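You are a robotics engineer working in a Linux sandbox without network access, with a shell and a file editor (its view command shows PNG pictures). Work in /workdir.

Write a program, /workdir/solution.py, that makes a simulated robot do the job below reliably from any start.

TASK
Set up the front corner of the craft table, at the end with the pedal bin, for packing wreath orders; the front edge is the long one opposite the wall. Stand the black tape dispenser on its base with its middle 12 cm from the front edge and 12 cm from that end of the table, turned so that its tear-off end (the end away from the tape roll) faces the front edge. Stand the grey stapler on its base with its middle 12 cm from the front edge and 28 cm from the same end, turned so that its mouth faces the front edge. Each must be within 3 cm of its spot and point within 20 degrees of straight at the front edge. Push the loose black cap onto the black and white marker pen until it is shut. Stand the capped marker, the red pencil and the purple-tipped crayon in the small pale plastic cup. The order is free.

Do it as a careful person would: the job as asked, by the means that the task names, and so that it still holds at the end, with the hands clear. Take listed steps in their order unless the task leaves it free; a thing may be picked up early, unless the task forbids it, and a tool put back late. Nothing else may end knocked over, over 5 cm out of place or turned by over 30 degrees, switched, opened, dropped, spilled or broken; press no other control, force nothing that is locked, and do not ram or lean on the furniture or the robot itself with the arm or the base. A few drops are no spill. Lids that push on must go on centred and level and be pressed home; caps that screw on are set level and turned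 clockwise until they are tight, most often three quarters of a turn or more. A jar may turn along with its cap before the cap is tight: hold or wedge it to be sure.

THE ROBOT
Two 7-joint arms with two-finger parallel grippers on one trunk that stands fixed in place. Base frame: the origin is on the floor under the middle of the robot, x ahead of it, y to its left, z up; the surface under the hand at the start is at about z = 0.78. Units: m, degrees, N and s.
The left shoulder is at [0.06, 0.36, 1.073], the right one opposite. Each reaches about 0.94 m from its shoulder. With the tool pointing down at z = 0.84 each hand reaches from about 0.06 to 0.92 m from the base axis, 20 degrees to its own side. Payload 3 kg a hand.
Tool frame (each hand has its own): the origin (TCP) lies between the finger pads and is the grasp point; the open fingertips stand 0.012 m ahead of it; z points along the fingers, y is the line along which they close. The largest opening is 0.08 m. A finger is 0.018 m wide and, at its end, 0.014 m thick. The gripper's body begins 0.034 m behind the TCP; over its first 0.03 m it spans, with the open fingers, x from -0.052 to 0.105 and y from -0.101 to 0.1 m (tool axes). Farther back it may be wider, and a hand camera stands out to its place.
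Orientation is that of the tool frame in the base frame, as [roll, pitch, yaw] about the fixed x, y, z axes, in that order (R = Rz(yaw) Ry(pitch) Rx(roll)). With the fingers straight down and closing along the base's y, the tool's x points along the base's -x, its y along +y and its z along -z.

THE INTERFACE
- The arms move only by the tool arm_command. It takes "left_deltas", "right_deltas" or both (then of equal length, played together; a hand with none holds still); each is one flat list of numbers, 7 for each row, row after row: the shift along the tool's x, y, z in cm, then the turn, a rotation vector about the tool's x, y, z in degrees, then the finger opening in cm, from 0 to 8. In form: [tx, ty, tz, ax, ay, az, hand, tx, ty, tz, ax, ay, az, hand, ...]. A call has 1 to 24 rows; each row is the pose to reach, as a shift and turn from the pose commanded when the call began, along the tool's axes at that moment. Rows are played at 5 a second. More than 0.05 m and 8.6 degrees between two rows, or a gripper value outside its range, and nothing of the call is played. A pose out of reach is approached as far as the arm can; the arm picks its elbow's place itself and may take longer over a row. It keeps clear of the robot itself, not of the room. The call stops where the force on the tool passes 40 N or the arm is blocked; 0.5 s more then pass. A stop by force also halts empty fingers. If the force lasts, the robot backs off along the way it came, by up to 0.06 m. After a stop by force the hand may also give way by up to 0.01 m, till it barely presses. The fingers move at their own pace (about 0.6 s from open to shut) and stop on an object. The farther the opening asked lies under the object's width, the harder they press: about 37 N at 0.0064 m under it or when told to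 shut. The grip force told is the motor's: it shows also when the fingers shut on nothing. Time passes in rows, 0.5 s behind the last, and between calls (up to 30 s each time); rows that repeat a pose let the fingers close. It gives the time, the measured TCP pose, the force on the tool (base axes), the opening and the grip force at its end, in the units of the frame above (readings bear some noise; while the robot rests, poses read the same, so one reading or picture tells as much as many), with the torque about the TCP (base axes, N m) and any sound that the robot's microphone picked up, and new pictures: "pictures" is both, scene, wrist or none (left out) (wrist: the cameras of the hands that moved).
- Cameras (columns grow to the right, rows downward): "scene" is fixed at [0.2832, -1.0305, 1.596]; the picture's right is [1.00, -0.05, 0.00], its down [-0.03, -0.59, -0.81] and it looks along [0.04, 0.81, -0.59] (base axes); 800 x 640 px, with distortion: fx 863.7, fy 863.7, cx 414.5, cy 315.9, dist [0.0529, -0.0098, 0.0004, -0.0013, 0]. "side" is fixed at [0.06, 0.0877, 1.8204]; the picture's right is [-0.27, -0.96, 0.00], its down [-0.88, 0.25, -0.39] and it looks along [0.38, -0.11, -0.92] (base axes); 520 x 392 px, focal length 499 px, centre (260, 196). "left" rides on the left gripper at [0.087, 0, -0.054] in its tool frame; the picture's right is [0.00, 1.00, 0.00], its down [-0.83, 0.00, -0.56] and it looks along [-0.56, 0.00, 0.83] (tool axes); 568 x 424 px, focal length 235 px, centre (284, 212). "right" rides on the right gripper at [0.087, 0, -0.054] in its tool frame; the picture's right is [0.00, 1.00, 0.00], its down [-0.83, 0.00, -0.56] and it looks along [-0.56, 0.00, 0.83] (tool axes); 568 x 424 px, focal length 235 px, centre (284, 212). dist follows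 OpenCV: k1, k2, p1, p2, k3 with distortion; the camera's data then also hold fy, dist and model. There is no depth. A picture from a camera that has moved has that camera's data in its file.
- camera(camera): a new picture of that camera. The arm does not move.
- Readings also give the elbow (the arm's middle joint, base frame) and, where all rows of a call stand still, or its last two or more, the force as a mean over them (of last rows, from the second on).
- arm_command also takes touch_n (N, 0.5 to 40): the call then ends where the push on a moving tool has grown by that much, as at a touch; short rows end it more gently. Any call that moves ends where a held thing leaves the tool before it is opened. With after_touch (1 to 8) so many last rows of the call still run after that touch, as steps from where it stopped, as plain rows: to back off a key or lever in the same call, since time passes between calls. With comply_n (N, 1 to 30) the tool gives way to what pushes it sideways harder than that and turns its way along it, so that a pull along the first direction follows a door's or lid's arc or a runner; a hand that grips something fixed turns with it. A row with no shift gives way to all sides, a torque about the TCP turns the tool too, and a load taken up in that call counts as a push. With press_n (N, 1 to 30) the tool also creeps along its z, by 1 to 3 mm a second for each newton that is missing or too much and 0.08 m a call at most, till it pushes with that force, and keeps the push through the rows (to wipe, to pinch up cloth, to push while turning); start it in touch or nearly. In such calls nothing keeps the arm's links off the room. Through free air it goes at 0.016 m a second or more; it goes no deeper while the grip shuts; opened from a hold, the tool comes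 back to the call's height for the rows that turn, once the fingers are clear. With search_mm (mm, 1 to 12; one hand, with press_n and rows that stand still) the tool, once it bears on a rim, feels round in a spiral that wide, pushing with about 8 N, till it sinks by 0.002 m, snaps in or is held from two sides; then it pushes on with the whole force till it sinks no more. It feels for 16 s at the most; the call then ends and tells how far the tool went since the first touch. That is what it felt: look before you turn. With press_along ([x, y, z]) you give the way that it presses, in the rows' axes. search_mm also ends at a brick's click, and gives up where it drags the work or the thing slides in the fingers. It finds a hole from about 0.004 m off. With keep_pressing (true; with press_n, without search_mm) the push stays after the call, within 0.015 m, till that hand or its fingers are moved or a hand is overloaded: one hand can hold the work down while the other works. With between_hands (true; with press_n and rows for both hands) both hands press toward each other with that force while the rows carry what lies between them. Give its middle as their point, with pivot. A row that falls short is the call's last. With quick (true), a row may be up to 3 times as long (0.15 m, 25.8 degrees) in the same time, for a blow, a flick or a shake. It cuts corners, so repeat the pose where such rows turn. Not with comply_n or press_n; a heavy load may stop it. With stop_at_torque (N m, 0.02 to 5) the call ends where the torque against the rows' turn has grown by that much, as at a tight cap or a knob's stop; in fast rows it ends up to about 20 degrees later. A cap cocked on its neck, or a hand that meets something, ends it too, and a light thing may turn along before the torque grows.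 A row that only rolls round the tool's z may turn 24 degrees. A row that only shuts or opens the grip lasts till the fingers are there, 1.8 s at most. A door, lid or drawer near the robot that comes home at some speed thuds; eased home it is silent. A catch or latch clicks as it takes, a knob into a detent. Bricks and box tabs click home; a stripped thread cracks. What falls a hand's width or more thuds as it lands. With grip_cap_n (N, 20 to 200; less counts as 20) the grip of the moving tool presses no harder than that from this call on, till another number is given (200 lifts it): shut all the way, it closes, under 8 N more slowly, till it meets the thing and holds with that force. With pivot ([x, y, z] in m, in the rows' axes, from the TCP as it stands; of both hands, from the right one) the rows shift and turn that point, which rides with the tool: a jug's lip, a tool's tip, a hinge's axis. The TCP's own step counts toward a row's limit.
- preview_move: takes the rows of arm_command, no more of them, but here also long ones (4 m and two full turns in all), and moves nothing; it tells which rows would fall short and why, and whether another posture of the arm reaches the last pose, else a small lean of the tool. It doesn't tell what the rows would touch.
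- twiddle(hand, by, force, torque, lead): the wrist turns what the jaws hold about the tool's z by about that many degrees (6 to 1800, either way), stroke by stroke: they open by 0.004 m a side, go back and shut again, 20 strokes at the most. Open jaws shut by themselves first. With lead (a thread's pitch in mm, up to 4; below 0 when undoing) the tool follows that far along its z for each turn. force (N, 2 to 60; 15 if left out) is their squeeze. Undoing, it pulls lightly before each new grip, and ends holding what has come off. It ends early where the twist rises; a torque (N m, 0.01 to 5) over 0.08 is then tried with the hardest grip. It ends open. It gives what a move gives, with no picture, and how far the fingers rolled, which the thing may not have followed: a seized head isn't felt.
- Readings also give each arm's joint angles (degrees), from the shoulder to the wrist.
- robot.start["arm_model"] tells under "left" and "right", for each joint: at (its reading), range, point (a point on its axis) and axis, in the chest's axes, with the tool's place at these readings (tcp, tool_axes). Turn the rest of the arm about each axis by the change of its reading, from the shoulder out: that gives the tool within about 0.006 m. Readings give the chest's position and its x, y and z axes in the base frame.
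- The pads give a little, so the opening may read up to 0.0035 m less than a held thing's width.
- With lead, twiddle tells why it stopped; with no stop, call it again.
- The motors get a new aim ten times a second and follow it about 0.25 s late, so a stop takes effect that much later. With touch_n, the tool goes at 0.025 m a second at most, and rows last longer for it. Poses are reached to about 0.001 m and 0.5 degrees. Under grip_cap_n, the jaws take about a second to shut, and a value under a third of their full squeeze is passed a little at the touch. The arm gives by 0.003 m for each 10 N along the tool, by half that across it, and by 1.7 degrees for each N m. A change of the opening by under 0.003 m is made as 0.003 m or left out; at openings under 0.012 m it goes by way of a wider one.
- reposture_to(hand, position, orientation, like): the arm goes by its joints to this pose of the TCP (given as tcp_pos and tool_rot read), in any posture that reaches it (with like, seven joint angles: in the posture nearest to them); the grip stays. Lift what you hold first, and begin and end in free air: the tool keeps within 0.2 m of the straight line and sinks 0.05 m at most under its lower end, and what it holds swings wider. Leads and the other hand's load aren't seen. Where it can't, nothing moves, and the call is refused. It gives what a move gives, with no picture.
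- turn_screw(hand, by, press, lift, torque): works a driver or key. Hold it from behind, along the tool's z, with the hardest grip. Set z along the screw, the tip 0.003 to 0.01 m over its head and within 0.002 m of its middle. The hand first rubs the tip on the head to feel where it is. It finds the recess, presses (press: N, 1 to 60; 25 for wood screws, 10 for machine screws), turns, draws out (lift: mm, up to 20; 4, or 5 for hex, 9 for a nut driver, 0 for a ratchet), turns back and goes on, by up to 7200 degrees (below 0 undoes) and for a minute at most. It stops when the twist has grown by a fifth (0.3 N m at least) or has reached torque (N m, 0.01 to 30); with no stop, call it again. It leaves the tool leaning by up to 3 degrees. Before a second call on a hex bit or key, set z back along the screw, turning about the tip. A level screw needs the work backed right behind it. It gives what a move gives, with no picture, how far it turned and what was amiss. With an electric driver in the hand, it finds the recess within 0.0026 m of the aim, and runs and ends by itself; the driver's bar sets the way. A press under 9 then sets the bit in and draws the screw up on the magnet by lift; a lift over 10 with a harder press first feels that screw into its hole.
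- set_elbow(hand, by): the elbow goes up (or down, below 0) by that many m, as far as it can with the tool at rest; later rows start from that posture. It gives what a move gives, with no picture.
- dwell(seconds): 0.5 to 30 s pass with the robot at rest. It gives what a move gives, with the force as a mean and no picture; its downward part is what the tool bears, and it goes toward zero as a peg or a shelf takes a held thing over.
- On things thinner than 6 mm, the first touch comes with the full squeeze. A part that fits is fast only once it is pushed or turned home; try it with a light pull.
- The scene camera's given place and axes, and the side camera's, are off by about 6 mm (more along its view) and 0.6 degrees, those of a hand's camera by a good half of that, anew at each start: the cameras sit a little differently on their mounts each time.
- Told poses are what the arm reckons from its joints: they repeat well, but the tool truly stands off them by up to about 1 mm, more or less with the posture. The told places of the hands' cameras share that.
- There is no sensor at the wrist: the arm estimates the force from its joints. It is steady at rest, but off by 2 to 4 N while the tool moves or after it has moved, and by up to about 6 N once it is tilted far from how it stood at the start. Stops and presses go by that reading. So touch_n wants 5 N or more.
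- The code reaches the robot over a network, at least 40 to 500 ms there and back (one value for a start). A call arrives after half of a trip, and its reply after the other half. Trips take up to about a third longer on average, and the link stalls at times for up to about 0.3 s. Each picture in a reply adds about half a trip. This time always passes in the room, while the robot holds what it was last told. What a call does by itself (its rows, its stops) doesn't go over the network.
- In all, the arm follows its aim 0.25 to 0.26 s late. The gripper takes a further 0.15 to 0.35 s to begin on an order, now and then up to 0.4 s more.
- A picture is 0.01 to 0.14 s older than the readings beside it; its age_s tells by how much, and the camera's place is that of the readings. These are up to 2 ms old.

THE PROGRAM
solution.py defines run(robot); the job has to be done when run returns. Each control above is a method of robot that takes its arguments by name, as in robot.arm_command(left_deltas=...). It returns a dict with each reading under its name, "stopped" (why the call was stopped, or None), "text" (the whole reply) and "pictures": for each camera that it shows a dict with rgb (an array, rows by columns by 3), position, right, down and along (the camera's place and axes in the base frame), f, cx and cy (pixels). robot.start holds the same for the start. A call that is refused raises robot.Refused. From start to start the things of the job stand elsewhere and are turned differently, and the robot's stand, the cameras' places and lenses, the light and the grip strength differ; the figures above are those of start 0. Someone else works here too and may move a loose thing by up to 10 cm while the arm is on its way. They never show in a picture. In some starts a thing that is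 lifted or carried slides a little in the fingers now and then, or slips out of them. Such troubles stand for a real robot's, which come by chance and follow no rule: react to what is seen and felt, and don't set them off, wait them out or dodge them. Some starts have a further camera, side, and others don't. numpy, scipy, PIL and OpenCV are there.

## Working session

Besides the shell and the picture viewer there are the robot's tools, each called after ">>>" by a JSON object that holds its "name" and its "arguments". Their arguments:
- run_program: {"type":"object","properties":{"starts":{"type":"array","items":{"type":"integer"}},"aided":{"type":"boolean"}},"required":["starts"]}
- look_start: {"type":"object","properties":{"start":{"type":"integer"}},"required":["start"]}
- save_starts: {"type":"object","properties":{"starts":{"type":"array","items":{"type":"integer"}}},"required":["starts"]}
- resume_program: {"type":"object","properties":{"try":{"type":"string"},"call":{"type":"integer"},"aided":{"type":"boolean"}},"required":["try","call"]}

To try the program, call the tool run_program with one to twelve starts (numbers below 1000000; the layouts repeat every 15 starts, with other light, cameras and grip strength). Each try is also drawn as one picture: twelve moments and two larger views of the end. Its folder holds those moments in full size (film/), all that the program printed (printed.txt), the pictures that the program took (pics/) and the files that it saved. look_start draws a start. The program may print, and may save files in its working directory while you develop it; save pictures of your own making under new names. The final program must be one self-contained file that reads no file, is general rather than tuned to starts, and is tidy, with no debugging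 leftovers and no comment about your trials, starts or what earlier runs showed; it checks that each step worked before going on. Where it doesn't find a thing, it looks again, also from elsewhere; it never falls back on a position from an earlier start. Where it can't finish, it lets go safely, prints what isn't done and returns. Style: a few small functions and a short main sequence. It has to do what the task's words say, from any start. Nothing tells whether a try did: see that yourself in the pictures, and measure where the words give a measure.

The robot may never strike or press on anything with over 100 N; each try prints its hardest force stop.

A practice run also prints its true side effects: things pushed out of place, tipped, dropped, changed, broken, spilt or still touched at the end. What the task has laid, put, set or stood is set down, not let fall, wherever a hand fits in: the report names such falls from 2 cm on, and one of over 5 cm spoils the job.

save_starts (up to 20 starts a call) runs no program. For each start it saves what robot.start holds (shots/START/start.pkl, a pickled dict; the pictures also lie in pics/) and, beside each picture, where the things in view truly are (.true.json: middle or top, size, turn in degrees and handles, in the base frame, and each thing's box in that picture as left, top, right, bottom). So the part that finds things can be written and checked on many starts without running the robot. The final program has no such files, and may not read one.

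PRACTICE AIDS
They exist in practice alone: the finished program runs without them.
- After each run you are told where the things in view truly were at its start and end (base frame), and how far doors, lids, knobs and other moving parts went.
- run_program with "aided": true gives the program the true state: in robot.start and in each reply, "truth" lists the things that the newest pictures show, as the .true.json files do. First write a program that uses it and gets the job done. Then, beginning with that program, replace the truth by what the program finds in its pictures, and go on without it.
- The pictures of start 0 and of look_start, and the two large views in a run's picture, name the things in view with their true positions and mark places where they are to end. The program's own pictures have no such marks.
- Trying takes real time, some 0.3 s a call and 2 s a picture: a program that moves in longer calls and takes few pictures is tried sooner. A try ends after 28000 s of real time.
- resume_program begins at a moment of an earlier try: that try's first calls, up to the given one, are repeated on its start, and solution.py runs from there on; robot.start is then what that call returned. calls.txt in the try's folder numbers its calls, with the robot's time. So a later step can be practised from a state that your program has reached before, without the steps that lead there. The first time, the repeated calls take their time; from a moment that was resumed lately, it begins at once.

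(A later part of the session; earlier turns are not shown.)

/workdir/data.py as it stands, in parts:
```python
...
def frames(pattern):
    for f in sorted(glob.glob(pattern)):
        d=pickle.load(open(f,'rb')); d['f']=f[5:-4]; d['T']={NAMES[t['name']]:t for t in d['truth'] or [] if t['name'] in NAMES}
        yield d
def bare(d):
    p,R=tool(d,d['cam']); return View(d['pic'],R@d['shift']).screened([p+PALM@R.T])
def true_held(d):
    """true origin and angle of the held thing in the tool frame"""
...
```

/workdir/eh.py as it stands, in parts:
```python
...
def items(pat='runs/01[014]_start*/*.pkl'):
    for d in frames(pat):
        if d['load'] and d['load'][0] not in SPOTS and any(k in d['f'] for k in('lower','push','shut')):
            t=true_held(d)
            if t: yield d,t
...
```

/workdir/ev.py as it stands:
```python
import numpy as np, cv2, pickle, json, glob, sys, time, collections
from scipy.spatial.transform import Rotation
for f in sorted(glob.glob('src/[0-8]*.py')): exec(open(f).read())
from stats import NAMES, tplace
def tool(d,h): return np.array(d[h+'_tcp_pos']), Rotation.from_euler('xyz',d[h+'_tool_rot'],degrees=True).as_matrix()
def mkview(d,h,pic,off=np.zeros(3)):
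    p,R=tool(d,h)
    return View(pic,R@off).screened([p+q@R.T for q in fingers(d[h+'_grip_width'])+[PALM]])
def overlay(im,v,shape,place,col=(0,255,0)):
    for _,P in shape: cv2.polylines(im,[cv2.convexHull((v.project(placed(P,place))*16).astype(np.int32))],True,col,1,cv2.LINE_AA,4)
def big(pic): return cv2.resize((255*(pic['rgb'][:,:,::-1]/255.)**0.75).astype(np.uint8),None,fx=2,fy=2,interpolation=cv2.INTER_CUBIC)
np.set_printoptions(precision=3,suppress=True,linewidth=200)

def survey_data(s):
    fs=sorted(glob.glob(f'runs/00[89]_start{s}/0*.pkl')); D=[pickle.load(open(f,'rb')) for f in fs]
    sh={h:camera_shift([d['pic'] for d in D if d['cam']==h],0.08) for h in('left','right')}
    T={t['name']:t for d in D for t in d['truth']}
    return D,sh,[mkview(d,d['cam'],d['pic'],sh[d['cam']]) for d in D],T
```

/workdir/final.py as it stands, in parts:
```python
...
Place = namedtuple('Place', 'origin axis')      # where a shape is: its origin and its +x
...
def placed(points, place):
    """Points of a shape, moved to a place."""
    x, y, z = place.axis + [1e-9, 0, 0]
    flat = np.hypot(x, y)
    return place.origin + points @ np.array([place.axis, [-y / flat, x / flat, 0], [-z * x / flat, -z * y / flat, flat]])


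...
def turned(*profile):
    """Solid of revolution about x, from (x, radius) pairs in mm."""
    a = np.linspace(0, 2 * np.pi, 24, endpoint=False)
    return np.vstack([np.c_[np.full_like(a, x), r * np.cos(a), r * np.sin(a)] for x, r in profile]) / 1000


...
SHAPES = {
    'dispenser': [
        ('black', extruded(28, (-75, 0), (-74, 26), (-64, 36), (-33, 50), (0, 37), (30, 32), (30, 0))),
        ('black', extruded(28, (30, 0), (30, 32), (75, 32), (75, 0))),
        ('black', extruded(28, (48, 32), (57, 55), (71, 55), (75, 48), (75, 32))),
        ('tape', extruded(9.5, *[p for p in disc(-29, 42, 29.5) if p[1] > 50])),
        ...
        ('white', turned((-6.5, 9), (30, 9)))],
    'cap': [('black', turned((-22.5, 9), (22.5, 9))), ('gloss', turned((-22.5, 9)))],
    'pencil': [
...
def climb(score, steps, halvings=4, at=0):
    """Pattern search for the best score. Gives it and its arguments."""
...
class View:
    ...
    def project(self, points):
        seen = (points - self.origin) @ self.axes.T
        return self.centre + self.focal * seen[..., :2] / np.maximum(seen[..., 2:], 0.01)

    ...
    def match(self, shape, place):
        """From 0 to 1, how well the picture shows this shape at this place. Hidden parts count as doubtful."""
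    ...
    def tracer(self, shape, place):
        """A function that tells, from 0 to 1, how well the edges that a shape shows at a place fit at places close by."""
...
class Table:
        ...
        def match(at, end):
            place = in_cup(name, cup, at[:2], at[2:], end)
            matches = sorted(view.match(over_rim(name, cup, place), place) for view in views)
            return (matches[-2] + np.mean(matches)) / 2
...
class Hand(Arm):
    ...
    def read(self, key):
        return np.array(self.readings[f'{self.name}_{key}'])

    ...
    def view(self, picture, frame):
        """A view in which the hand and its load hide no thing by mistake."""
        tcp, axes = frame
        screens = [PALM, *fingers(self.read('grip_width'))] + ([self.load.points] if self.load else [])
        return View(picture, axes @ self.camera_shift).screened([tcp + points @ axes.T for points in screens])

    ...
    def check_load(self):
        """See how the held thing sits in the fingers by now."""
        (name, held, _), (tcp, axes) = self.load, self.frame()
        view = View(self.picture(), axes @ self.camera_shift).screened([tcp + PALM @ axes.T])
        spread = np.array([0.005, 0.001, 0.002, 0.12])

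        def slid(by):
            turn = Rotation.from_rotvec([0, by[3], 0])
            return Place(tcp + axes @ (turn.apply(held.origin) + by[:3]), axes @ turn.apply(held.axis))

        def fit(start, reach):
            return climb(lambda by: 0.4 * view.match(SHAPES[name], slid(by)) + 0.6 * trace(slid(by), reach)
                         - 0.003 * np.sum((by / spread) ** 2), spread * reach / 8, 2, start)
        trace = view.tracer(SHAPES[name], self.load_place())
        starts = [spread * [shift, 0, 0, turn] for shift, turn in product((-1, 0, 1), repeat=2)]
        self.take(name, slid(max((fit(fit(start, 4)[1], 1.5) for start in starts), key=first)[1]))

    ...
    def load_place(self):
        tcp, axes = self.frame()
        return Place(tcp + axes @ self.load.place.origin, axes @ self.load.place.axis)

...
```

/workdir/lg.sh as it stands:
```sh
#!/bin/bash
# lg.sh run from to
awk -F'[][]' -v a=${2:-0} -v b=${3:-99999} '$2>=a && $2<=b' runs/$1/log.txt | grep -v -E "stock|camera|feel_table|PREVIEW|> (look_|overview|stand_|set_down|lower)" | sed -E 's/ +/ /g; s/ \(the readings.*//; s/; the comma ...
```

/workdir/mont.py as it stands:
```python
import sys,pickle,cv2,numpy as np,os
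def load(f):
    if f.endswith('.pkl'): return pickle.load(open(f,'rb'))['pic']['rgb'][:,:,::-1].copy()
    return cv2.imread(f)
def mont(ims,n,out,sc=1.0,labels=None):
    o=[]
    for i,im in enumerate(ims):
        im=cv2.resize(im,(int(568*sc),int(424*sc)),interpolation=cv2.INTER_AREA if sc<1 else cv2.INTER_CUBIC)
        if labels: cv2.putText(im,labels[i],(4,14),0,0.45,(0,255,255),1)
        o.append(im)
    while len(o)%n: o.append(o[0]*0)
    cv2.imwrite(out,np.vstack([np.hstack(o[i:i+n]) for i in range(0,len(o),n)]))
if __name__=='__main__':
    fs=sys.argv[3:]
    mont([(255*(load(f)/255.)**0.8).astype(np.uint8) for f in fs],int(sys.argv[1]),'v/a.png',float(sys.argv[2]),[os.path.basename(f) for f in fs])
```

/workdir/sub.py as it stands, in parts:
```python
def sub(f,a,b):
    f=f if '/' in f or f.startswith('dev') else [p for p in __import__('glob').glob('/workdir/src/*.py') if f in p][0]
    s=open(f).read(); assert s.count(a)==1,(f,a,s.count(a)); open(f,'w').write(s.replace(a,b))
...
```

View /workdir/runs/020_start44/film.png

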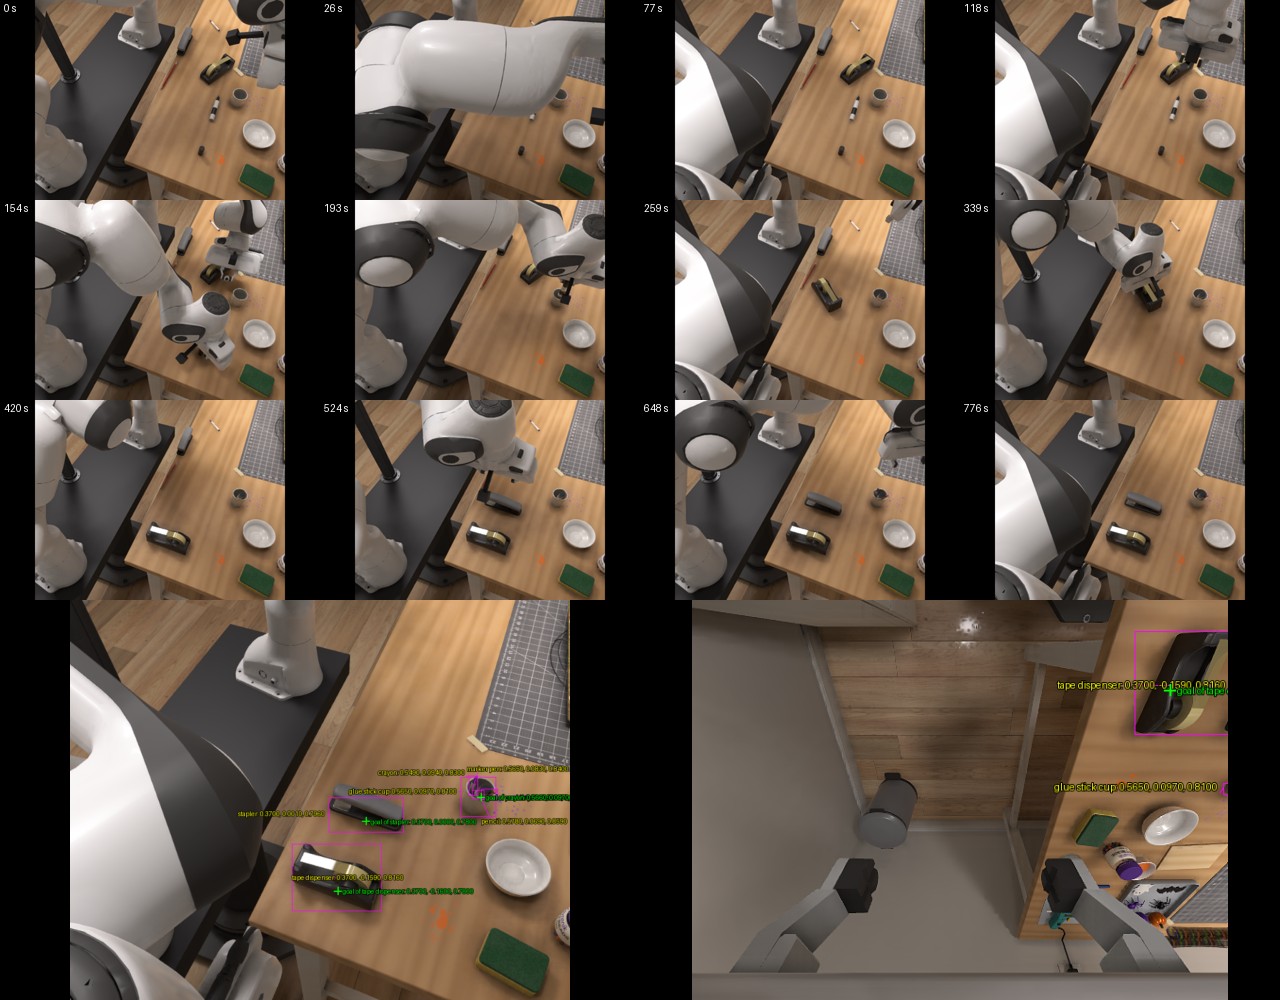

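```bash
cd /workdir; W=170 ./lg.sh 020_start42 0 200 | grep -v "feel\|approach" | head -90
```

```text
[0] > survey
[5] truth marker [0.691, -0.11, 0.789] 0.0 90 pic 1
[5] truth cup [0.741, 0.017, 0.81] 101.0 0 pic 1
[5] truth pencil [0.468, 0.077, 0.784] 92.0 0 pic 1
[5] truth crayon [0.637, 0.186, 0.784] -40.0 0 pic 1
[5] truth dispenser [0.63, 0.0, 0.816] -120.0 0 pic 1
[5] truth stapler [0.467, 0.327, 0.796] -90.0 0 pic 1
[16] truth cap [0.69, -0.31, 0.802] -90.0 0 pic 4
[40] > shut_marker
[40] > fetch marker
[43] REFUSED reposture_to it found no way there; nothing moved {'position': [0.69, -0.12, 1.08], 'orientation': [180.0, -0.0, 90.0]}
[47] find marker True 0.83 err mm [0.3, -0.3, -0.1] az 90 tilt 90 true 0.0 90
[51] grip left 0 0.0166
[55] > fetch cap
[60] truth marker [0.699, 0.123, 0.878] -174.0 44 pic 8
[60] find cap True 0.88 err mm [-0.5, 0.1, 0.4] az 0 tilt 0 true -90.0 0
[64] grip right 0 0.0177
[67] > push_cap_on left right
[68] truth marker [0.7, -0.017, 0.878] -174.0 44 pic 9
[68] truth cap [0.7, -0.104, 0.965] -22.0 45 pic 9
[68] check cap before [-0.2 15.4] 90.2 after [ 1.1 15.2] 97.2 tilt 52 true [-0.7 15.1] 45
[70] check marker before [10. 5.2] 0.4 after [11.3 3.8] -0.1 tilt 44 true [10.6 4.2] 44
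[75] STOP stopped in row 10 (right hand): it sank and bears again, or is held from two sides
[76] > push_cap_on left right
[77] truth marker [0.701, -0.009, 0.869] -173.0 45 pic 11
[77] check cap before [ 1.1 15.2] 97.2 after [ 1.9 14.4] 97.5 tilt 46 true [-0.5 15.4] 38
[79] check marker before [11.3 3.8] -0.1 after [11.3 3.5] -0.1 tilt 45 true [10.1 3.5] 45
[85] > push_cap_on left right
[86] truth marker [0.7, -0.017, 0.877] -174.0 45 pic 13
[86] truth cap [0.699, -0.101, 0.96] -25.0 38 pic 13
[86] check cap before [ 1.9 14.4] 97.5 after [ 1.7 14.7] 98.1 tilt 45 true [-0.5 15.6] 38
[88] truth cap [0.701, -0.102, 0.965] -25.0 38 pic 14
[88] check marker before [11.3 3.5] -0.1 after [11.3 3.6] -0.1 tilt 45 true [10.8 3.5] 45
[93] STOP stopped in row 10 (right hand): it sank and bears again, or is held from two sides
[96] SETBACK the cap does not snap on
[96] > let_go
[96] > put_aside right
[101] grip right 0.041999999999999996 0.0416
[103] truth marker [0.701, 0.133, 0.868] -173.0 46 pic 15
[103] truth cap [0.55, 0.07, 0.802] -1.0 0 pic 15
[103] find cap True 0.83 err mm [0.5, 1.0, 0.4] az 0 tilt 0 true -1.0 0
[103] > put_aside left
[111] grip left 0.041999999999999996 0.0416
[113] truth marker [0.55, 0.219, 0.789] 0.0 90 pic 16
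[113] find marker True 0.77 err mm [0.0, 0.0, -0.1] az 90 tilt 90 true 0.0 90
[115] > survey
[135] > shut_marker
[135] > fetch marker
[142] find marker True 0.76 err mm [0.0, 0.0, -0.1] az 89 tilt 90 true 0.0 90
[146] grip left 0 0.0166
[149] > fetch cap
[154] truth marker [0.6, 0.245, 0.876] -173.0 46 pic 24
[154] find cap True 0.87 err mm [-0.2, 0.7, 0.4] az 0 tilt 0 true -1.0 0
[158] grip right 0 0.0177
[161] > push_cap_on left right
[162] truth marker [0.599, 0.104, 0.877] -174.0 46 pic 25
[162] truth cap [0.599, 0.016, 0.964] 89.0 45 pic 25
[162] check cap before [-0.1 16.1] 90.2 after [ 0.8 16.1] 95.9 tilt 51 true [-0.9 16.8] 45
[164] check marker before [39.6 5.1] 0.1 after [38.9 3.9] 0.4 tilt 45 true [38.1 4.2] 46
[169] HEARD snap
[169] STOP stopped in row 10 (right hand): it sank and bears again, or is held from two sides
[170] grip left 0.041999999999999996 0.0416
[172] truth marker [0.601, 0.111, 0.869] -173.0 41 pic 27
[172] truth cap [0.602, 0.076, 0.909] 89.0 41 pic 27
[172] check capped marker before [-5.3 68.5] -83.8 after [-3.1 71. ] -90.4 tilt 40 true [-1.4 68.9] 41
[177] truth marker [0.66, -0.05, 0.927] -171.0 11 pic 28
[177] truth cap [0.66, -0.06, 0.978] 89.0 11 pic 28
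[177] find cup True 0.67 err mm [-0.5, 2.3, -0.1] az 0 tilt 0 true 101.0 0
[178] check capped marker before [-3.1 71. ] -90.4 after [-3.7 71. ] -90.4 tilt 10 true [-1.3 68.5] 11
[183] truth marker [0.741, 0.008, 0.844] -171.0 16 pic 30
[183] truth cap [0.741, -0.006, 0.894] 89.0 16 pic 30
[183] find cup True 0.58 err mm [-0.5, 0.6, -0.1] az 0 tilt 0 true 101.0 0
[184] grip right 0.027999999999999997 0.0276
[188] truth marker [0.74, 0.002, 0.84] -174.0 29 pic 31
[188] truth cap [0.74, -0.023, 0.887] 87.0 29 pic 31
[188] find cup True 0.68 err mm [-1.0, 2.7, -0.1] az 0 tilt 0 true 101.0 0
[193] find cup True 0.74 err mm [0.8, 1.2, -0.1] az 0 tilt 0 true 101.0 0
[193] in cup capped marker True [0.49, 0.68] err mm [2.9, 0.6, -3.0] az -91 tilt 26 true -174.0 29
[196] find dispenser True 0.84 err mm [1.2, 0.2, -36.1] az 60 tilt 90 true -120.0 0
[196] > fetch dispenser
```

```bash
cd /workdir; for r in runs/016* runs/017* runs/019* runs/020*; do grep -E "check cap before|HEARD snap" $r/log.txt | sed -E "s/ +/ /g; s/^/$(basename $r) /" ; done | cut -c1-140
```

```text
016_start10 [65] check cap before [ 0.4 15.1] 90.2 after [ 1.9 15. ] 96.3 tilt 51 true [-0.7 15.2] 45
016_start10 [72] HEARD snap
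016_start11 [65] check cap before [ 0.1 15.6] 89.9 after [ 1.2 15. ] 95.1 tilt 50 true [-1.7 15.9] 45
016_start11 [72] HEARD snap
016_start12 [121] check cap before [ 0.1 15.7] 90.0 after [-0.7 16.2] 93.8 tilt 48 true [-1.9 15.3] 45
016_start12 [128] HEARD snap
016_start3 [83] check cap before [ 0. 15.1] 90.1 after [-0.7 15.1] 93.0 tilt 48 true [-1.9 14.8] 45
016_start3 [90] HEARD snap
016_start9 [63] check cap before [ 0.2 15. ] 89.9 after [ 1.1 14.7] 98.5 tilt 53 true [-1.5 14.6] 45
016_start9 [70] HEARD snap
017_start13 [67] check cap before [ 0.2 15.4] 90.0 after [-1.6 16.3] 91.8 tilt 47 true [-2.1 15. ] 45
017_start13 [74] HEARD snap
017_start14 [67] check cap before [-0.1 15.4] 90.0 after [-1.2 15.6] 91.7 tilt 47 true [-0.6 15.1] 45
017_start14 [74] HEARD snap
017_start2 [63] check cap before [-0.2 15.4] 89.6 after [-0.4 15.5] 92.8 tilt 48 true [-1.3 14.9] 45
017_start2 [70] HEARD snap
017_start7 [65] check cap before [ 0.6 14.8] 90.0 after [ 1.2 15.2] 92.4 tilt 47 true [ 1.1 13.9] 45
017_start7 [72] HEARD snap
017_start9 [90] check cap before [ 0.5 15.2] 90.1 after [-0.2 16. ] 92.8 tilt 48 true [-0.3 14.7] 45
017_start9 [99] HEARD snap
019_start31 [69] check cap before [-0.4 16.1] 90.2 after [-0.8 16.7] 91.9 tilt 47 true [-0.8 16. ] 45
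019_start31 [76] HEARD snap
019_start33 [67] check cap before [-0. 15.7] 90.0 after [-1. 16.8] 90.0 tilt 45 true [-0.2 15.7] 45
019_start33 [74] HEARD snap
019_start34 [69] check cap before [ 0.2 15.7] 90.2 after [-1.2 16.7] 90.5 tilt 45 true [-0.3 14.8] 45
019_start34 [76] HEARD snap
019_start35 [69] check cap before [-0.1 14.9] 89.6 after [-0.7 15.6] 92.1 tilt 47 true [-0.1 13.8] 45
019_start35 [76] HEARD snap
019_start36 [67] check cap before [ 0. 15.3] 89.9 after [-0.2 15.1] 95.4 tilt 50 true [-1.6 14.2] 45
019_start36 [74] HEARD snap
019_start37 [67] check cap before [ 0.1 16.1] 90.2 after [ 1.1 15.2] 95.4 tilt 50 true [-1.9 15.8] 45
019_start37 [74] HEARD snap
019_start38 [69] check cap before [-0. 15.4] 90.2 after [-1.1 16.6] 91.1 tilt 46 true [-1.1 15.8] 45
019_start38 [76] HEARD snap
020_start30 [65] check cap before [ 0. 15.6] 89.8 after [-1.6 16.9] 90.7 tilt 46 true [ 0.3 15.8] 45
020_start30 [72] HEARD snap
020_start32 [63] check cap before [ 0.3 15.9] 90.1 after [-0.6 16.2] 95.0 tilt 50 true [-0.9 15.7] 45
020_start32 [70] HEARD snap
020_start39 [66] check cap before [ 0. 15.8] 89.7 after [ 0.8 15.8] 95.8 tilt 51 true [-0.7 15.1] 45
020_start39 [73] HEARD snap
020_start40 [67] check cap before [ 0.2 15.5] 90.4 after [ 0.2 16.4] 92.0 tilt 47 true [-0.1 15.7] 45
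020_start40 [74] HEARD snap
020_start41 [276] check cap before [ 0.7 16. ] 89.6 after [ 0.9 16. ] 94.6 tilt 50 true [ 0.4 15.3] 45
020_start41 [285] HEARD snap
020_start42 [68] check cap before [-0.2 15.4] 90.2 after [ 1.1 15.2] 97.2 tilt 52 true [-0.7 15.1] 45
020_start42 [77] check cap before [ 1.1 15.2] 97.2 after [ 1.9 14.4] 97.5 tilt 46 true [-0.5 15.4] 38
020_start42 [86] check cap before [ 1.9 14.4] 97.5 after [ 1.7 14.7] 98.1 tilt 45 true [-0.5 15.6] 38
020_start42 [162] check cap before [-0.1 16.1] 90.2 after [ 0.8 16.1] 95.9 tilt 51 true [-0.9 16.8] 45
020_start42 [169] HEARD snap
020_start43 [67] check cap before [ 0.2 15.9] 89.8 after [-1.1 17.5] 89.5 tilt 45 true [-0.2 14.9] 45
020_start43 [74] HEARD snap
020_start44 [67] check cap before [-0.4 15.2] 90.2 after [-0.5 15.6] 93.4 tilt 48 true [-0.9 14.3] 45
020_start44 [74] HEARD snap
```

```bash
cd /workdir; cat show.py; cat data.py; ls runs/020_start42/*.pkl | head -30; ls *.py
```

```text
# python3 show.py ncols scale files... : pictures with the believed places drawn
import sys
from ev import *
from mont import mont
def draw(f):
    d=pickle.load(open(f,'rb')); v=mkview(d,d['cam'],d['pic'],d['shift']); im=big(d['pic'])
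    for n,p in d['places'].items():
        if (placed(CLOUDS[n],Place(*p))-v.origin).dot(v.axes[2]).min()>0.02: overlay(im,v,SHAPES[n],Place(*p))
    if d['load']:
        p,R=tool(d,d['cam']); n,(o,a),_=d['load']; overlay(im,v,SHAPES[n],Place(p+R@o,R@a),(255,0,255))
    return im
if __name__=='__main__':
    fs=sys.argv[3:]; mont([draw(f) for f in fs],int(sys.argv[1]),'v/a.png',float(sys.argv[2]),['/'.join(f.split('/')[-2:]) for f in fs])
from ev import *
def frames(pattern):
    for f in sorted(glob.glob(pattern)):
        d=pickle.load(open(f,'rb')); d['f']=f[5:-4]; d['T']={NAMES[t['name']]:t for t in d['truth'] or [] if t['name'] in NAMES}
        yield d
def bare(d):
    p,R=tool(d,d['cam']); return View(d['pic'],R@d['shift']).screened([p+PALM@R.T])
def true_held(d):
    """true origin and angle of the held thing in the tool frame"""
    n=d['load'][0]; t=d['T'].get(n.split()[-1]); p,R=tool(d,d['cam'])
    if not t: return None
    o=(np.array(t['centre'])-p)@R; a0=d['load'][1][1]; best=None
    for ang in np.radians(np.arange(0,360,.25)):
        a=np.array([np.cos(ang),0,np.sin(ang)]); w=R@a
        if n in('cap','marker','capped marker'): e=abs(np.degrees(np.arccos((-1 if n=='cap' else 1)*w[2]))-t['tilt'])
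        else: e=abs(abs(w[2])*t['size'][0]+np.sqrt(1-w[2]**2)*.004-(t['foot_top_z'][1]-t['foot_top_z'][0]))*1e3
        e+=.02*np.degrees(np.arccos(np.clip(a@a0,-1,1)))
        if best is None or e<best[0]: best=e,a
    return Place(o,best[1])
def crop(d,shape,place,w=150,z=2.0):
    v=bare(d); im=big(d['pic']); o=im.copy(); overlay(o,v,shape,place); c=np.vstack([v.project(placed(P,place)) for _,P in shape])
    x=int(np.clip(c[:,0].mean(),w//2,1136-w//2)); return im[:,x-w//2:x+w//2],o[:,x-w//2:x+w//2]
runs/020_start42/001_overview.pkl
runs/020_start42/002_overview.pkl
runs/020_start42/003_overview.pkl
runs/020_start42/004_overview.pkl
runs/020_start42/005_overview.pkl
runs/020_start42/006_overview.pkl
runs/020_start42/007_fetch.pkl
runs/020_start42/008_fetch.pkl
runs/020_start42/009_push_cap_on.pkl
runs/020_start42/010_push_cap_on.pkl
runs/020_start42/011_push_cap_on.pkl
runs/020_start42/012_push_cap_on.pkl
runs/020_start42/013_push_cap_on.pkl
runs/020_start42/014_push_cap_on.pkl
runs/020_start42/015_set_down.pkl
runs/020_start42/016_set_down.pkl
runs/020_start42/017_overview.pkl
runs/020_start42/018_overview.pkl
runs/020_start42/019_overview.pkl
runs/020_start42/020_overview.pkl
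runs/020_start42/021_overview.pkl
runs/020_start42/022_overview.pkl
runs/020_start42/023_fetch.pkl
runs/020_start42/024_fetch.pkl
runs/020_start42/025_push_cap_on.pkl
runs/020_start42/026_push_cap_on.pkl
runs/020_start42/027_lower_into_cup.pkl
runs/020_start42/028_lower_into_cup.pkl
runs/020_start42/029_lower_into_cup.pkl
runs/020_start42/030_lower_into_cup.pkl
cal.py
data.py
dev.py
dev_inhand.py
dev_short.py
e1.py
e10.py
e2.py
e3.py
e4.py
e5.py
e6.py
e7.py
e8.py
e9.py
ec.py
ec2.py
eh.py
eh2.py
eh3.py
eh4.py
es.py
es2.py
es3.py
ev.py
exp_survey.py
feas.py
final.py
kin.py
lib0.py
lib1.py
maps.py
mock.py
mont.py
plan.py
prep.py
rect.py
show.py
solution.py
st.py
stats.py
sub.py
t1.py
t2.py
t3.py
t4.py
t5.py
t6.py
x_lying.py
```

```bash
cd /workdir; cat ev.py | head -40; cat eh4.py; cat > ecap.py <<'E'
from data import *
from mont import mont
ims=[];L=[]
for f in ['020_start42/009','020_start42/025','016_start9/009','020_start43/009']:
    fs=glob.glob('runs/'+f+'_push*.pkl')
    for d in frames(fs[0]):
        th=true_held(d); p,R=tool(d,d['cam']); pl=Place(p+R@th.origin,R@th.axis)
        v=bare(d); im=big(d['pic']); o=im.copy(); overlay(o,v,SHAPES['cap'],pl); c=v.project(placed(SHAPES['cap'][0][1],pl)).mean(0).astype(int)
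        for a in (im,o):
            a=a[c[1]-130:c[1]+130,c[0]-110:c[0]+110]
            ims.append(np.uint8(255*(a/255.)**.6)); L.append(f)
mont(ims,4,'v/a.png',1.6,L)
E
OMP_NUM_THREADS=1 python3 ecap.py
```

```text
import numpy as np, cv2, pickle, json, glob, sys, time, collections
from scipy.spatial.transform import Rotation
for f in sorted(glob.glob('src/[0-8]*.py')): exec(open(f).read())
from stats import NAMES, tplace
def tool(d,h): return np.array(d[h+'_tcp_pos']), Rotation.from_euler('xyz',d[h+'_tool_rot'],degrees=True).as_matrix()
def mkview(d,h,pic,off=np.zeros(3)):
    p,R=tool(d,h)
    return View(pic,R@off).screened([p+q@R.T for q in fingers(d[h+'_grip_width'])+[PALM]])
def overlay(im,v,shape,place,col=(0,255,0)):
    for _,P in shape: cv2.polylines(im,[cv2.convexHull((v.project(placed(P,place))*16).astype(np.int32))],True,col,1,cv2.LINE_AA,4)
def big(pic): return cv2.resize((255*(pic['rgb'][:,:,::-1]/255.)**0.75).astype(np.uint8),None,fx=2,fy=2,interpolation=cv2.INTER_CUBIC)
np.set_printoptions(precision=3,suppress=True,linewidth=200)

def survey_data(s):
    fs=sorted(glob.glob(f'runs/00[89]_start{s}/0*.pkl')); D=[pickle.load(open(f,'rb')) for f in fs]
    sh={h:camera_shift([d['pic'] for d in D if d['cam']==h],0.08) for h in('left','right')}
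    T={t['name']:t for d in D for t in d['truth']}
    return D,sh,[mkview(d,d['cam'],d['pic'],sh[d['cam']]) for d in D],T
from eh import *
def fit4(v,n,held,p,R,w,pw,starts):
    spread=np.array([.005,.001,.002,.12])
    def slid(by):
        c,s=np.cos(by[3]),np.sin(by[3]); T=np.array([[c,0,s],[0,1,0],[-s,0,c]])
        return Place(p+R@(T@held.origin+by[:3]),R@(T@held.axis))
    trace=v.tracer(SHAPES[n],slid(np.zeros(4)))
    def score(share,reach): return lambda by:(1-share)*v.match(SHAPES[n],slid(by))+share*trace(slid(by),reach)-pw*np.sum((by/spread)**2)
    out=[]
    for s in starts:
        _,at=climb(score(w[0],4),spread/2,2,spread*s)
        out.append(climb(score(w[1],1.5),spread/4,2,at))
    return slid(max(out,key=lambda e:e[0])[1])
S3=[[0,0,0,k] for k in(-1,0,1)]; S5=S3+[[1,0,0,0],[-1,0,0,0]]
cfg=[((.3,.8),.005,[0]),((.3,.8),.005,S3),((.3,.8),.005,S5),((.3,.9),.003,S5),((.5,.7),.003,S5)]
rng=np.random.default_rng(0); E=collections.defaultdict(list); F=collections.defaultdict(list)
for d,t in items():
    n=d['load'][0]
    if n!=sys.argv[1] or 'push' not in d['f'] and '014' in d['f']: continue
    p,R=tool(d,d['cam']); v=bare(d); side=np.cross([0,1,0],t.axis)
    for rep in range(2):
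        T=Rotation.from_rotvec([0,rng.normal(0,.08),0]); held=Place(T.apply(t.origin*[1,0,1])+rng.normal(0,1,3)*[.003,0,.0015],T.apply(t.axis))
        row=[(point(n,held)-point(n,t))@side]; ang=[np.degrees(held.axis@side)]
        for c in cfg:
            f=fit4(v,n,held,p,R,*c); f=Place((f.origin-p)@R,f.axis@R); row.append((point(n,f)-point(n,t))@side); ang.append(np.degrees(f.axis@side))
        E[n].append(row); F[n].append(ang)
for n,e in E.items():
    print(n)
    for lab,c,a in zip(['init',*[(*c[:2],len(c[2])) for c in cfg]],np.array(e).T*1e3,np.array(F[n]).T): print(f'  {str(lab):22} mean {c.mean():.1f} rms {np.sqrt((c**2).mean()):.1f} ang {a.mean():.1f} {a.std():.1f} |',' '.join(f'{x:.0f}' for x in c))
```

View /workdir/v/a.png

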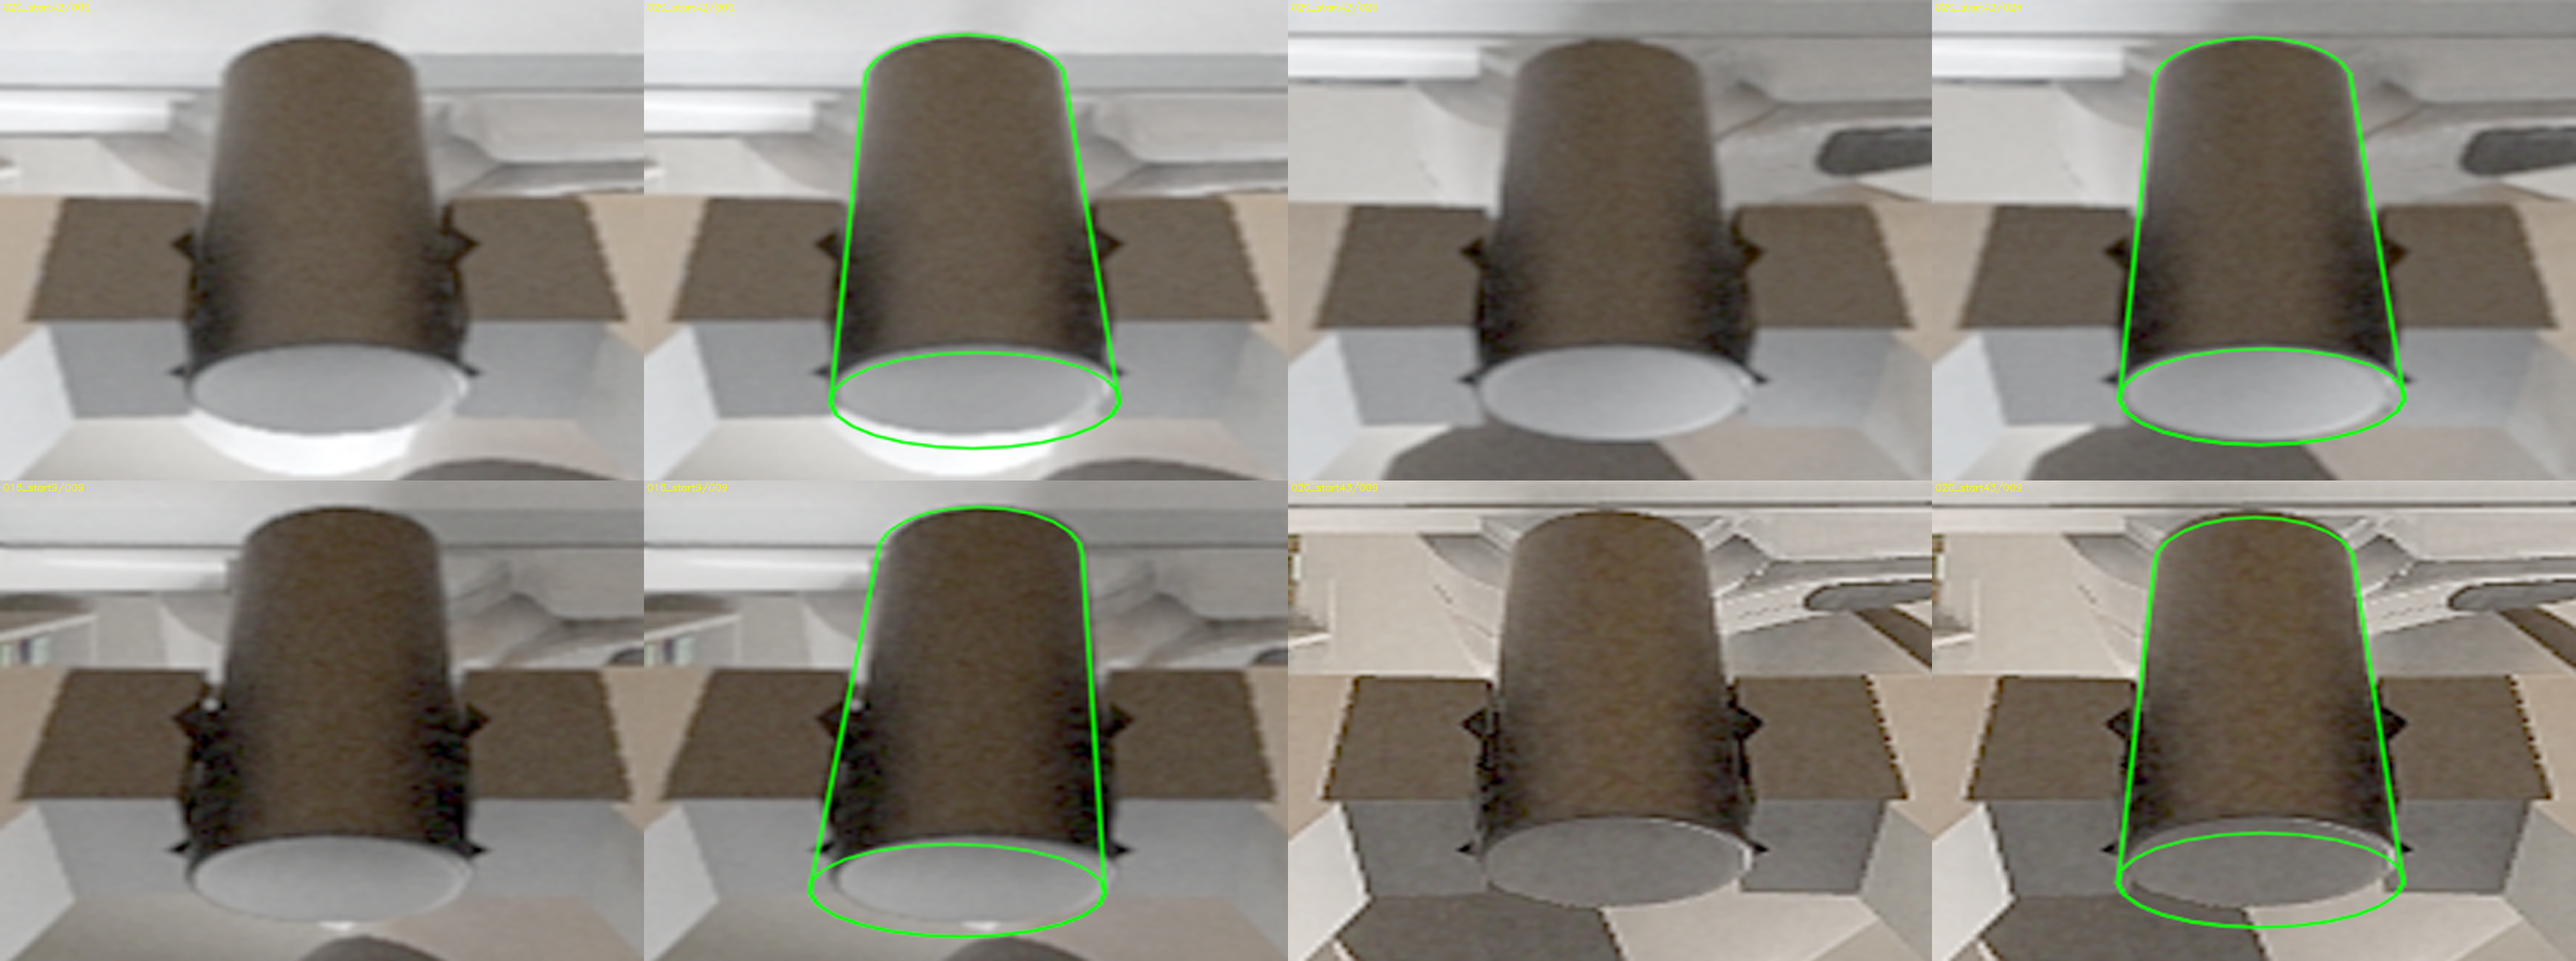

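```bash
cd /workdir; cat > ecap2.py <<'E'
from data import *
def fit(view,shape,held,tcp,axes,spread,pw=.003):
    def slid(by):
        turn = Rotation.from_rotvec([0, by[3], 0])
        return Place(tcp + axes @ (turn.apply(held.origin) + by[:3]), axes @ turn.apply(held.axis))
    def f(start, reach):
        return climb(lambda by: 0.4 * view.match(shape, slid(by)) + 0.6 * trace(slid(by), reach) - pw * np.sum((by / spread) ** 2), spread * reach / 8, 2, start)
    trace = view.tracer(shape, slid(np.zeros(4)))
    starts = [spread * [shift, 0, 0, turn] for shift, turn in product((-1, 0, 1), repeat=2)]
    p=slid(max((f(f(start, 4)[1], 1.5) for start in starts), key=first)[1])
    return Place((p.origin-tcp)@axes,p.axis@axes)
S=np.array([0.005, 0.001, 0.002, 0.12])
V={'now':(SHAPES['cap'],S),
 'short':([('black', turned((-21.5, 9), (22.5, 9))), ('gloss', turned((-21.5, 9)))],S),
 'short8.8':([('black', turned((-21.5, 8.8), (22.5, 8.8))), ('gloss', turned((-21.5, 8.8)))],S),
 'cham':([('black', turned((-21.8, 8.5), (-20.5,9),(22.5, 9))), ('gloss', turned((-21.8, 8.5)))],S),
 'short,any':([('black', turned((-21.5, 9), (22.5, 9))), ('any', turned((-21.5, 9)))],S),
 'short,.06':([('black', turned((-21.5, 9), (22.5, 9))), ('gloss', turned((-21.5, 9)))],S*[1,1,1,.5]),
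}
V=dict(list(V.items())[int(sys.argv[1])::2])
E=collections.defaultdict(list)
for d in frames('runs/0[12][06-9]_start*/*_push_cap_on.pkl'):
    if not d['load'] or d['load'][0]!='cap' or d['f'][:3]=='010': continue
    t=true_held(d); p,R=tool(d,d['cam']); v=bare(d); held=Place(*d['load'][1]); side=np.cross([0,1,0],t.axis)
    if abs(held.axis@side)>.03: held=Place(held.origin*[0,0,1],np.array([0,0,1.]))
    for k,(sh,sp) in V.items():
        f=fit(v,sh,held,p,R,sp); E[k].append((np.degrees(f.axis@side),1e3*((f.origin+.0225*f.axis)-(t.origin+.0225*t.axis))@side,1e3*(f.origin-t.origin)@t.axis))
    E['init'].append((np.degrees(held.axis@side),1e3*((held.origin+.0225*held.axis)-(t.origin+.0225*t.axis))@side,1e3*(held.origin-t.origin)@t.axis))
for k,e in E.items():
    e=np.array(e); print(k.ljust(10),len(e),'mean',e.mean(0).round(1),'sd',e.std(0).round(1),'max',abs(e).max(0).round(1))
E
export OMP_NUM_THREADS=1; time (python3 ecap2.py 0 & python3 ecap2.py 1; wait)
```

```text
now        29 mean [-3.2 -0.7  0.7] sd [2.2 0.7 0.7] max [8.5 2.3 2.6]
short8.8   29 mean [-0.9  0.5 -0.1] sd [4.1 1.1 1.2] max [13.5  3.1  3.3]
short,any  29 mean [ 0.3 -0.   0.3] sd [2.1 0.7 0.8] max [6.3 1.4 2.1]
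init       29 mean [0.1 0.8 0.3] sd [0.2 0.7 0.5] max [0.7 2.4 1.1]
short      29 mean [-1.3 -0.1  0.2] sd [3.9 1.2 1.1] max [12.5  4.6  4.2]
cham       29 mean [-2.3 -0.1  0.2] sd [4.3 1.4 1.4] max [13.1  4.8  4.2]
short,.06  29 mean [-0.7 -0.1  0.2] sd [2.4 1.  1.1] max [9.4 4.5 4.7]
init       29 mean [0.1 0.8 0.3] sd [0.2 0.7 0.5] max [0.7 2.4 1.1]
real	1m0.329s
user	1m58.283s
sys	0m0.209s
```

```bash
cd /workdir; for r in runs/016* runs/017* runs/019* runs/020*; do grep -E "check marker before" $r/log.txt | sed -E "s/ +/ /g; s/^/$(basename $r) /; s/check marker before//" ; done | cut -c1-140
python3 - <<'E'
s=open('ecap2.py').read()
a=s.index("V={'now'"); b=s.index("V=dict(list")
s=s[:a]+'''def M(e,c='any',r=9): return [('black', turned((-e, r), (22.5, r))), (c, turned((-e, r)))]
V={'22.5any':(M(22.5),S),'22any':(M(22),S),'22any.06':(M(22),S*[1,1,1,.5]),'21.5any.06':(M(21.5),S*[1,1,1,.5]),'21.5any.04':(M(21.5),S*[1,1,1,.33]),'22.5any.04':(M(22.5),S*[1,1,1,.33])}
'''+s[b:]
open('ecap2.py','w').write(s)
E
export OMP_NUM_THREADS=1; (python3 ecap2.py 0 & python3 ecap2.py 1; wait)
```

```text
016_start10 [67]  [23.9 9.5] 9.6 after [23. 13.4] 14.8 tilt 50 true [21.2 13. ] 50
016_start11 [67]  [8.9 7.2] 10.2 after [8.8 8.9] 10.7 tilt 45 true [8.3 8.5] 45
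016_start12 [123]  [10.1 5.1] -0.3 after [10. 4.5] 0.0 tilt 45 true [9.6 4.6] 45
016_start3 [85]  [9.2 6.3] 10.0 after [8.2 7. ] 10.0 tilt 45 true [8.3 7.6] 44
016_start9 [65]  [9.8 5.3] 0.2 after [10.9 6.5] 5.0 tilt 50 true [10.4 6. ] 50
017_start13 [69]  [7. 9.3] 20.0 after [7.6 9.6] 20.0 tilt 45 true [ 7.1 10. ] 45
017_start14 [69]  [10.1 4.9] -0.1 after [8.9 4.6] -0.4 tilt 45 true [9.1 4.8] 45
017_start2 [65]  [24.9 4.7] -0.2 after [26.7 4.8] 0.3 tilt 46 true [25.6 5. ] 45
017_start7 [67]  [9.1 7.4] 10.4 after [9.7 7.7] 10.7 tilt 45 true [9.5 6.7] 45
017_start9 [92]  [9.7 5.1] 0.4 after [11.1 5.7] 0.7 tilt 45 true [11.2 4.9] 45
019_start31 [71]  [9.3 7.4] 10.0 after [9.9 6.5] 10.0 tilt 45 true [9. 5.7] 45
019_start33 [69]  [8.8 6.8] 9.8 after [10. 6.4] 10.7 tilt 46 true [9.8 6.8] 45
019_start34 [71]  [9. 7.1] 9.9 after [9.4 7.2] 9.9 tilt 45 true [9.7 7.1] 45
019_start35 [71]  [8.5 7.6] 10.1 after [11. 10.2] 10.7 tilt 46 true [9.6 9.6] 45
019_start36 [69]  [9.9 5.6] -0.0 after [9.3 4.2] -0.3 tilt 45 true [8.1 3.5] 45
019_start37 [69]  [8.2 7.3] 9.9 after [8.4 6.8] 9.9 tilt 45 true [7.5 7. ] 45
019_start38 [71]  [8.9 7.4] 10.0 after [9.5 7.2] 10.3 tilt 45 true [9.2 6.8] 45
020_start30 [67]  [8.7 7.8] 10.4 after [ 7.9 10.3] 9.6 tilt 44 true [ 7.1 11.4] 45
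020_start32 [65]  [10. 4.9] -0.0 after [9.9 4.7] 6.9 tilt 52 true [8.7 3.7] 52
020_start39 [68]  [9.5 4.8] 0.1 after [10.8 5.3] 3.3 tilt 48 true [9.5 4.5] 48
020_start40 [69]  [24.8 5.4] 0.3 after [26. 4.9] 0.3 tilt 45 true [25.7 4.9] 45
020_start41 [278]  [9.9 5. ] -0.1 after [8.2 6.6] -0.3 tilt 45 true [9.1 3.7] 45
020_start42 [70]  [10. 5.2] 0.4 after [11.3 3.8] -0.1 tilt 44 true [10.6 4.2] 44
020_start42 [79]  [11.3 3.8] -0.1 after [11.3 3.5] -0.1 tilt 45 true [10.1 3.5] 45
020_start42 [88]  [11.3 3.5] -0.1 after [11.3 3.6] -0.1 tilt 45 true [10.8 3.5] 45
020_start42 [164]  [39.6 5.1] 0.1 after [38.9 3.9] 0.4 tilt 45 true [38.1 4.2] 46
020_start43 [69]  [7.3 9.9] 20.2 after [ 7.2 10.8] 20.8 tilt 46 true [ 6.1 10. ] 45
020_start44 [69]  [24.9 4.3] 0.0 after [26.3 3.4] 0.5 tilt 46 true [24.7 3.3] 45
22.5any    29 mean [-1.9 -1.   1.2] sd [1.9 0.7 0.8] max [6.  2.3 2.6]
22any.06   29 mean [-0.7 -0.5  0.7] sd [1.2 0.7 0.7] max [3.5 1.9 2.2]
21.5any.04 29 mean [ 0.3 -0.1  0.3] sd [1.1 0.7 0.7] max [2.4 1.4 1.7]
init       29 mean [0.1 0.8 0.3] sd [0.2 0.7 0.5] max [0.7 2.4 1.1]
22any      29 mean [-0.9 -0.5  0.7] sd [1.6 0.6 0.7] max [5.1 1.7 2.2]
21.5any.06 29 mean [ 0.1 -0.1  0.3] sd [1.5 0.7 0.7] max [3.2 1.5 1.6]
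22.5any.04 29 mean [-0.9 -1.   1.4] sd [1.1 0.7 0.6] max [3.1 2.4 2.8]
init       29 mean [0.1 0.8 0.3] sd [0.2 0.7 0.5] max [0.7 2.4 1.1]
```

```bash
cd /workdir; cat sub.py; python3 - <<'E'
from sub import *
sub('10',"'cap': [('black', turned((-22.5, 9), (22.5, 9))), ('gloss', turned((-22.5, 9)))],","'cap': [('black', turned((-21.5, 9), (22.5, 9))), ('gloss', turned((-21.5, 9)))],")
sub('50',"""        spread = np.array([0.005, 0.001, 0.002, 0.12])
""","""        shape = [('any' if colour == 'gloss' else colour, points) for colour, points in SHAPES[name]]
        spread = np.array([0.005, 0.001, 0.002, 0.06 if name == 'cap' else 0.12])       # likely shifts and turn
""")
sub('50',"0.4 * view.match(SHAPES[name], slid(by))","0.4 * view.match(shape, slid(by))")
sub('50',"trace = view.tracer(SHAPES[name], self.load_place())","trace = view.tracer(shape, self.load_place())")
E
grep -E "truth cup|SETB|STOP|> (shut|lower|stand_)" runs/020_start40/log.txt | cut -c1-120; echo; W=150 ./lg.sh 020_start43 85 170 | grep -v "find cup" | head -50
```

```text
def sub(f,a,b):
    f=f if '/' in f or f.startswith('dev') else [p for p in __import__('glob').glob('/workdir/src/*.py') if f in p][0]
    s=open(f).read(); assert s.count(a)==1,(f,a,s.count(a)); open(f,'w').write(s.replace(a,b))
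def between(f,a,b,new):
    """replace from start of a up to (not including) b"""
    f=[p for p in __import__('glob').glob('/workdir/src/*.py') if f in p][0]
    s=open(f).read(); assert s.count(a)==1,(f,a,s.count(a)); i=s.index(a); j=s.index(b,i+1) if b else len(s); open(f,'w').write(s[:i]+new+s[j:])
[7]        truth cup [0.614, -0.125, 0.81] 6.0 0 pic 1
[42]  > stand_in_cup capped marker
[42]    > shut_marker
[74]        STOP stopped in row 10 (right hand): it sank and bears again, or is held from two sides; the commanded pose 
[76]    > lower_into_cup right
[99]  > stand_on_spot dispenser
[121]  > stand_on_spot stapler
[149]  > stand_in_cup crayon
[158]    > lower_into_cup left
[173]        truth cup [0.612, -0.081, 0.81] -6.0 0 pic 28
[178]  > stand_in_cup pencil
[185]    > lower_into_cup left

[88] feel right left mm 13.2 F [ 1.6 -0.1 -0.1]
[89] truth marker [0.598, 0.113, 0.844] -172.0 15 pic 14
[89] truth cap [0.598, 0.099, 0.895] -60.0 15 pic 14
[90] grip right 0.027999999999999997 0.0285
[94] truth marker [0.597, 0.106, 0.84] -169.0 29 pic 15
[94] truth cap [0.596, 0.08, 0.887] -53.0 29 pic 15
[99] in cup capped marker True [0.44, 0.67] err mm [2.0, -0.3, -3.9] az -91 tilt 26 true -169.0 29
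[102] find dispenser True 0.84 err mm [1.4, -0.2, -36.9] az 60 tilt 90 true -120.0 0
[102] > fetch dispenser
[107] find dispenser True 0.83 err mm [0.7, -0.0, -36.9] az 60 tilt 90 true -120.0 0
[110] feel right left mm 0.7 F [-0.1 -0.6 0.1]
[111] grip right 0 0.058
[115] feel right left mm 8.6 F [ 0.2 -0.2 -6.1]
[116] grip right 0.08 0.0798
[118] truth dispenser [0.422, -0.158, 0.816] 0.0 0 pic 19
[118] find dispenser True 0.79 err mm [3.0, 0.5, -36.9] az 180 tilt 90 true 0.0 0
[121] find dispenser True 0.7 err mm [0.0, 4.3, -36.9] az -178 tilt 90 true 0.0 0
[126] find stapler True 0.64 err mm [2.1, -1.1, -16.9] az 90 tilt 90 true -90.0 0
[126] > fetch stapler
[130] approach left [ 0.564 0.494 0.905 89.284 0. ] j [ -13 10 -2 133 1 37 -106]
[131] find stapler True 0.66 err mm [-2.0, -0.6, -16.9] az 89 tilt 90 true -90.0 0
[134] feel left left mm 0.6 F [0.2 0.1 0.8]
[135] grip left 0 0.0352
[137] approach left [ 0.425 0.001 0.855 -180. 0.1 ] j [ 35 15 9 135 -4 29 48]
[140] feel left left mm 5.0 F [ 0.1 -0.7 1.2]
[141] grip left 0.061 0.0614
[143] truth stapler [0.421, 0.002, 0.796] 0.0 0 pic 23
[143] find stapler True 0.77 err mm [-0.5, 0.1, -16.9] az -180 tilt 90 true 0.0 0
[148] find stapler True 0.71 err mm [-1.0, -3.6, -16.9] az -179 tilt 90 true 0.0 0
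[148] > fetch crayon
[150] approach left [ 0.516 0.299 0.874 193.223 -10. ] j [ 16 5 -9 151 -11 15 31]
[151] find crayon True 0.82 err mm [1.0, -0.2, -0.9] az 13 tilt 90 true 13.0 1
[154] feel left left mm 0.4 F [-0.9 0. 2.4]
[155] grip left 0 0.0067
[157] approach left [ 0.536 0.229 0.948 270. 56. ] j [ -1 7 0 136 67 64 42]
[158] truth crayon [0.537, 0.235, 0.913] 90.0 65 pic 26
[162] feel left left mm 11.8 F [-0.3 0.1 1.1]
[163] truth crayon [0.615, 0.12, 0.83] 105.0 89 pic 27
[164] grip left 0.018000000000000002 0.0177
[170] truth crayon [0.604, 0.135, 0.825] -53.0 104 pic 28
```

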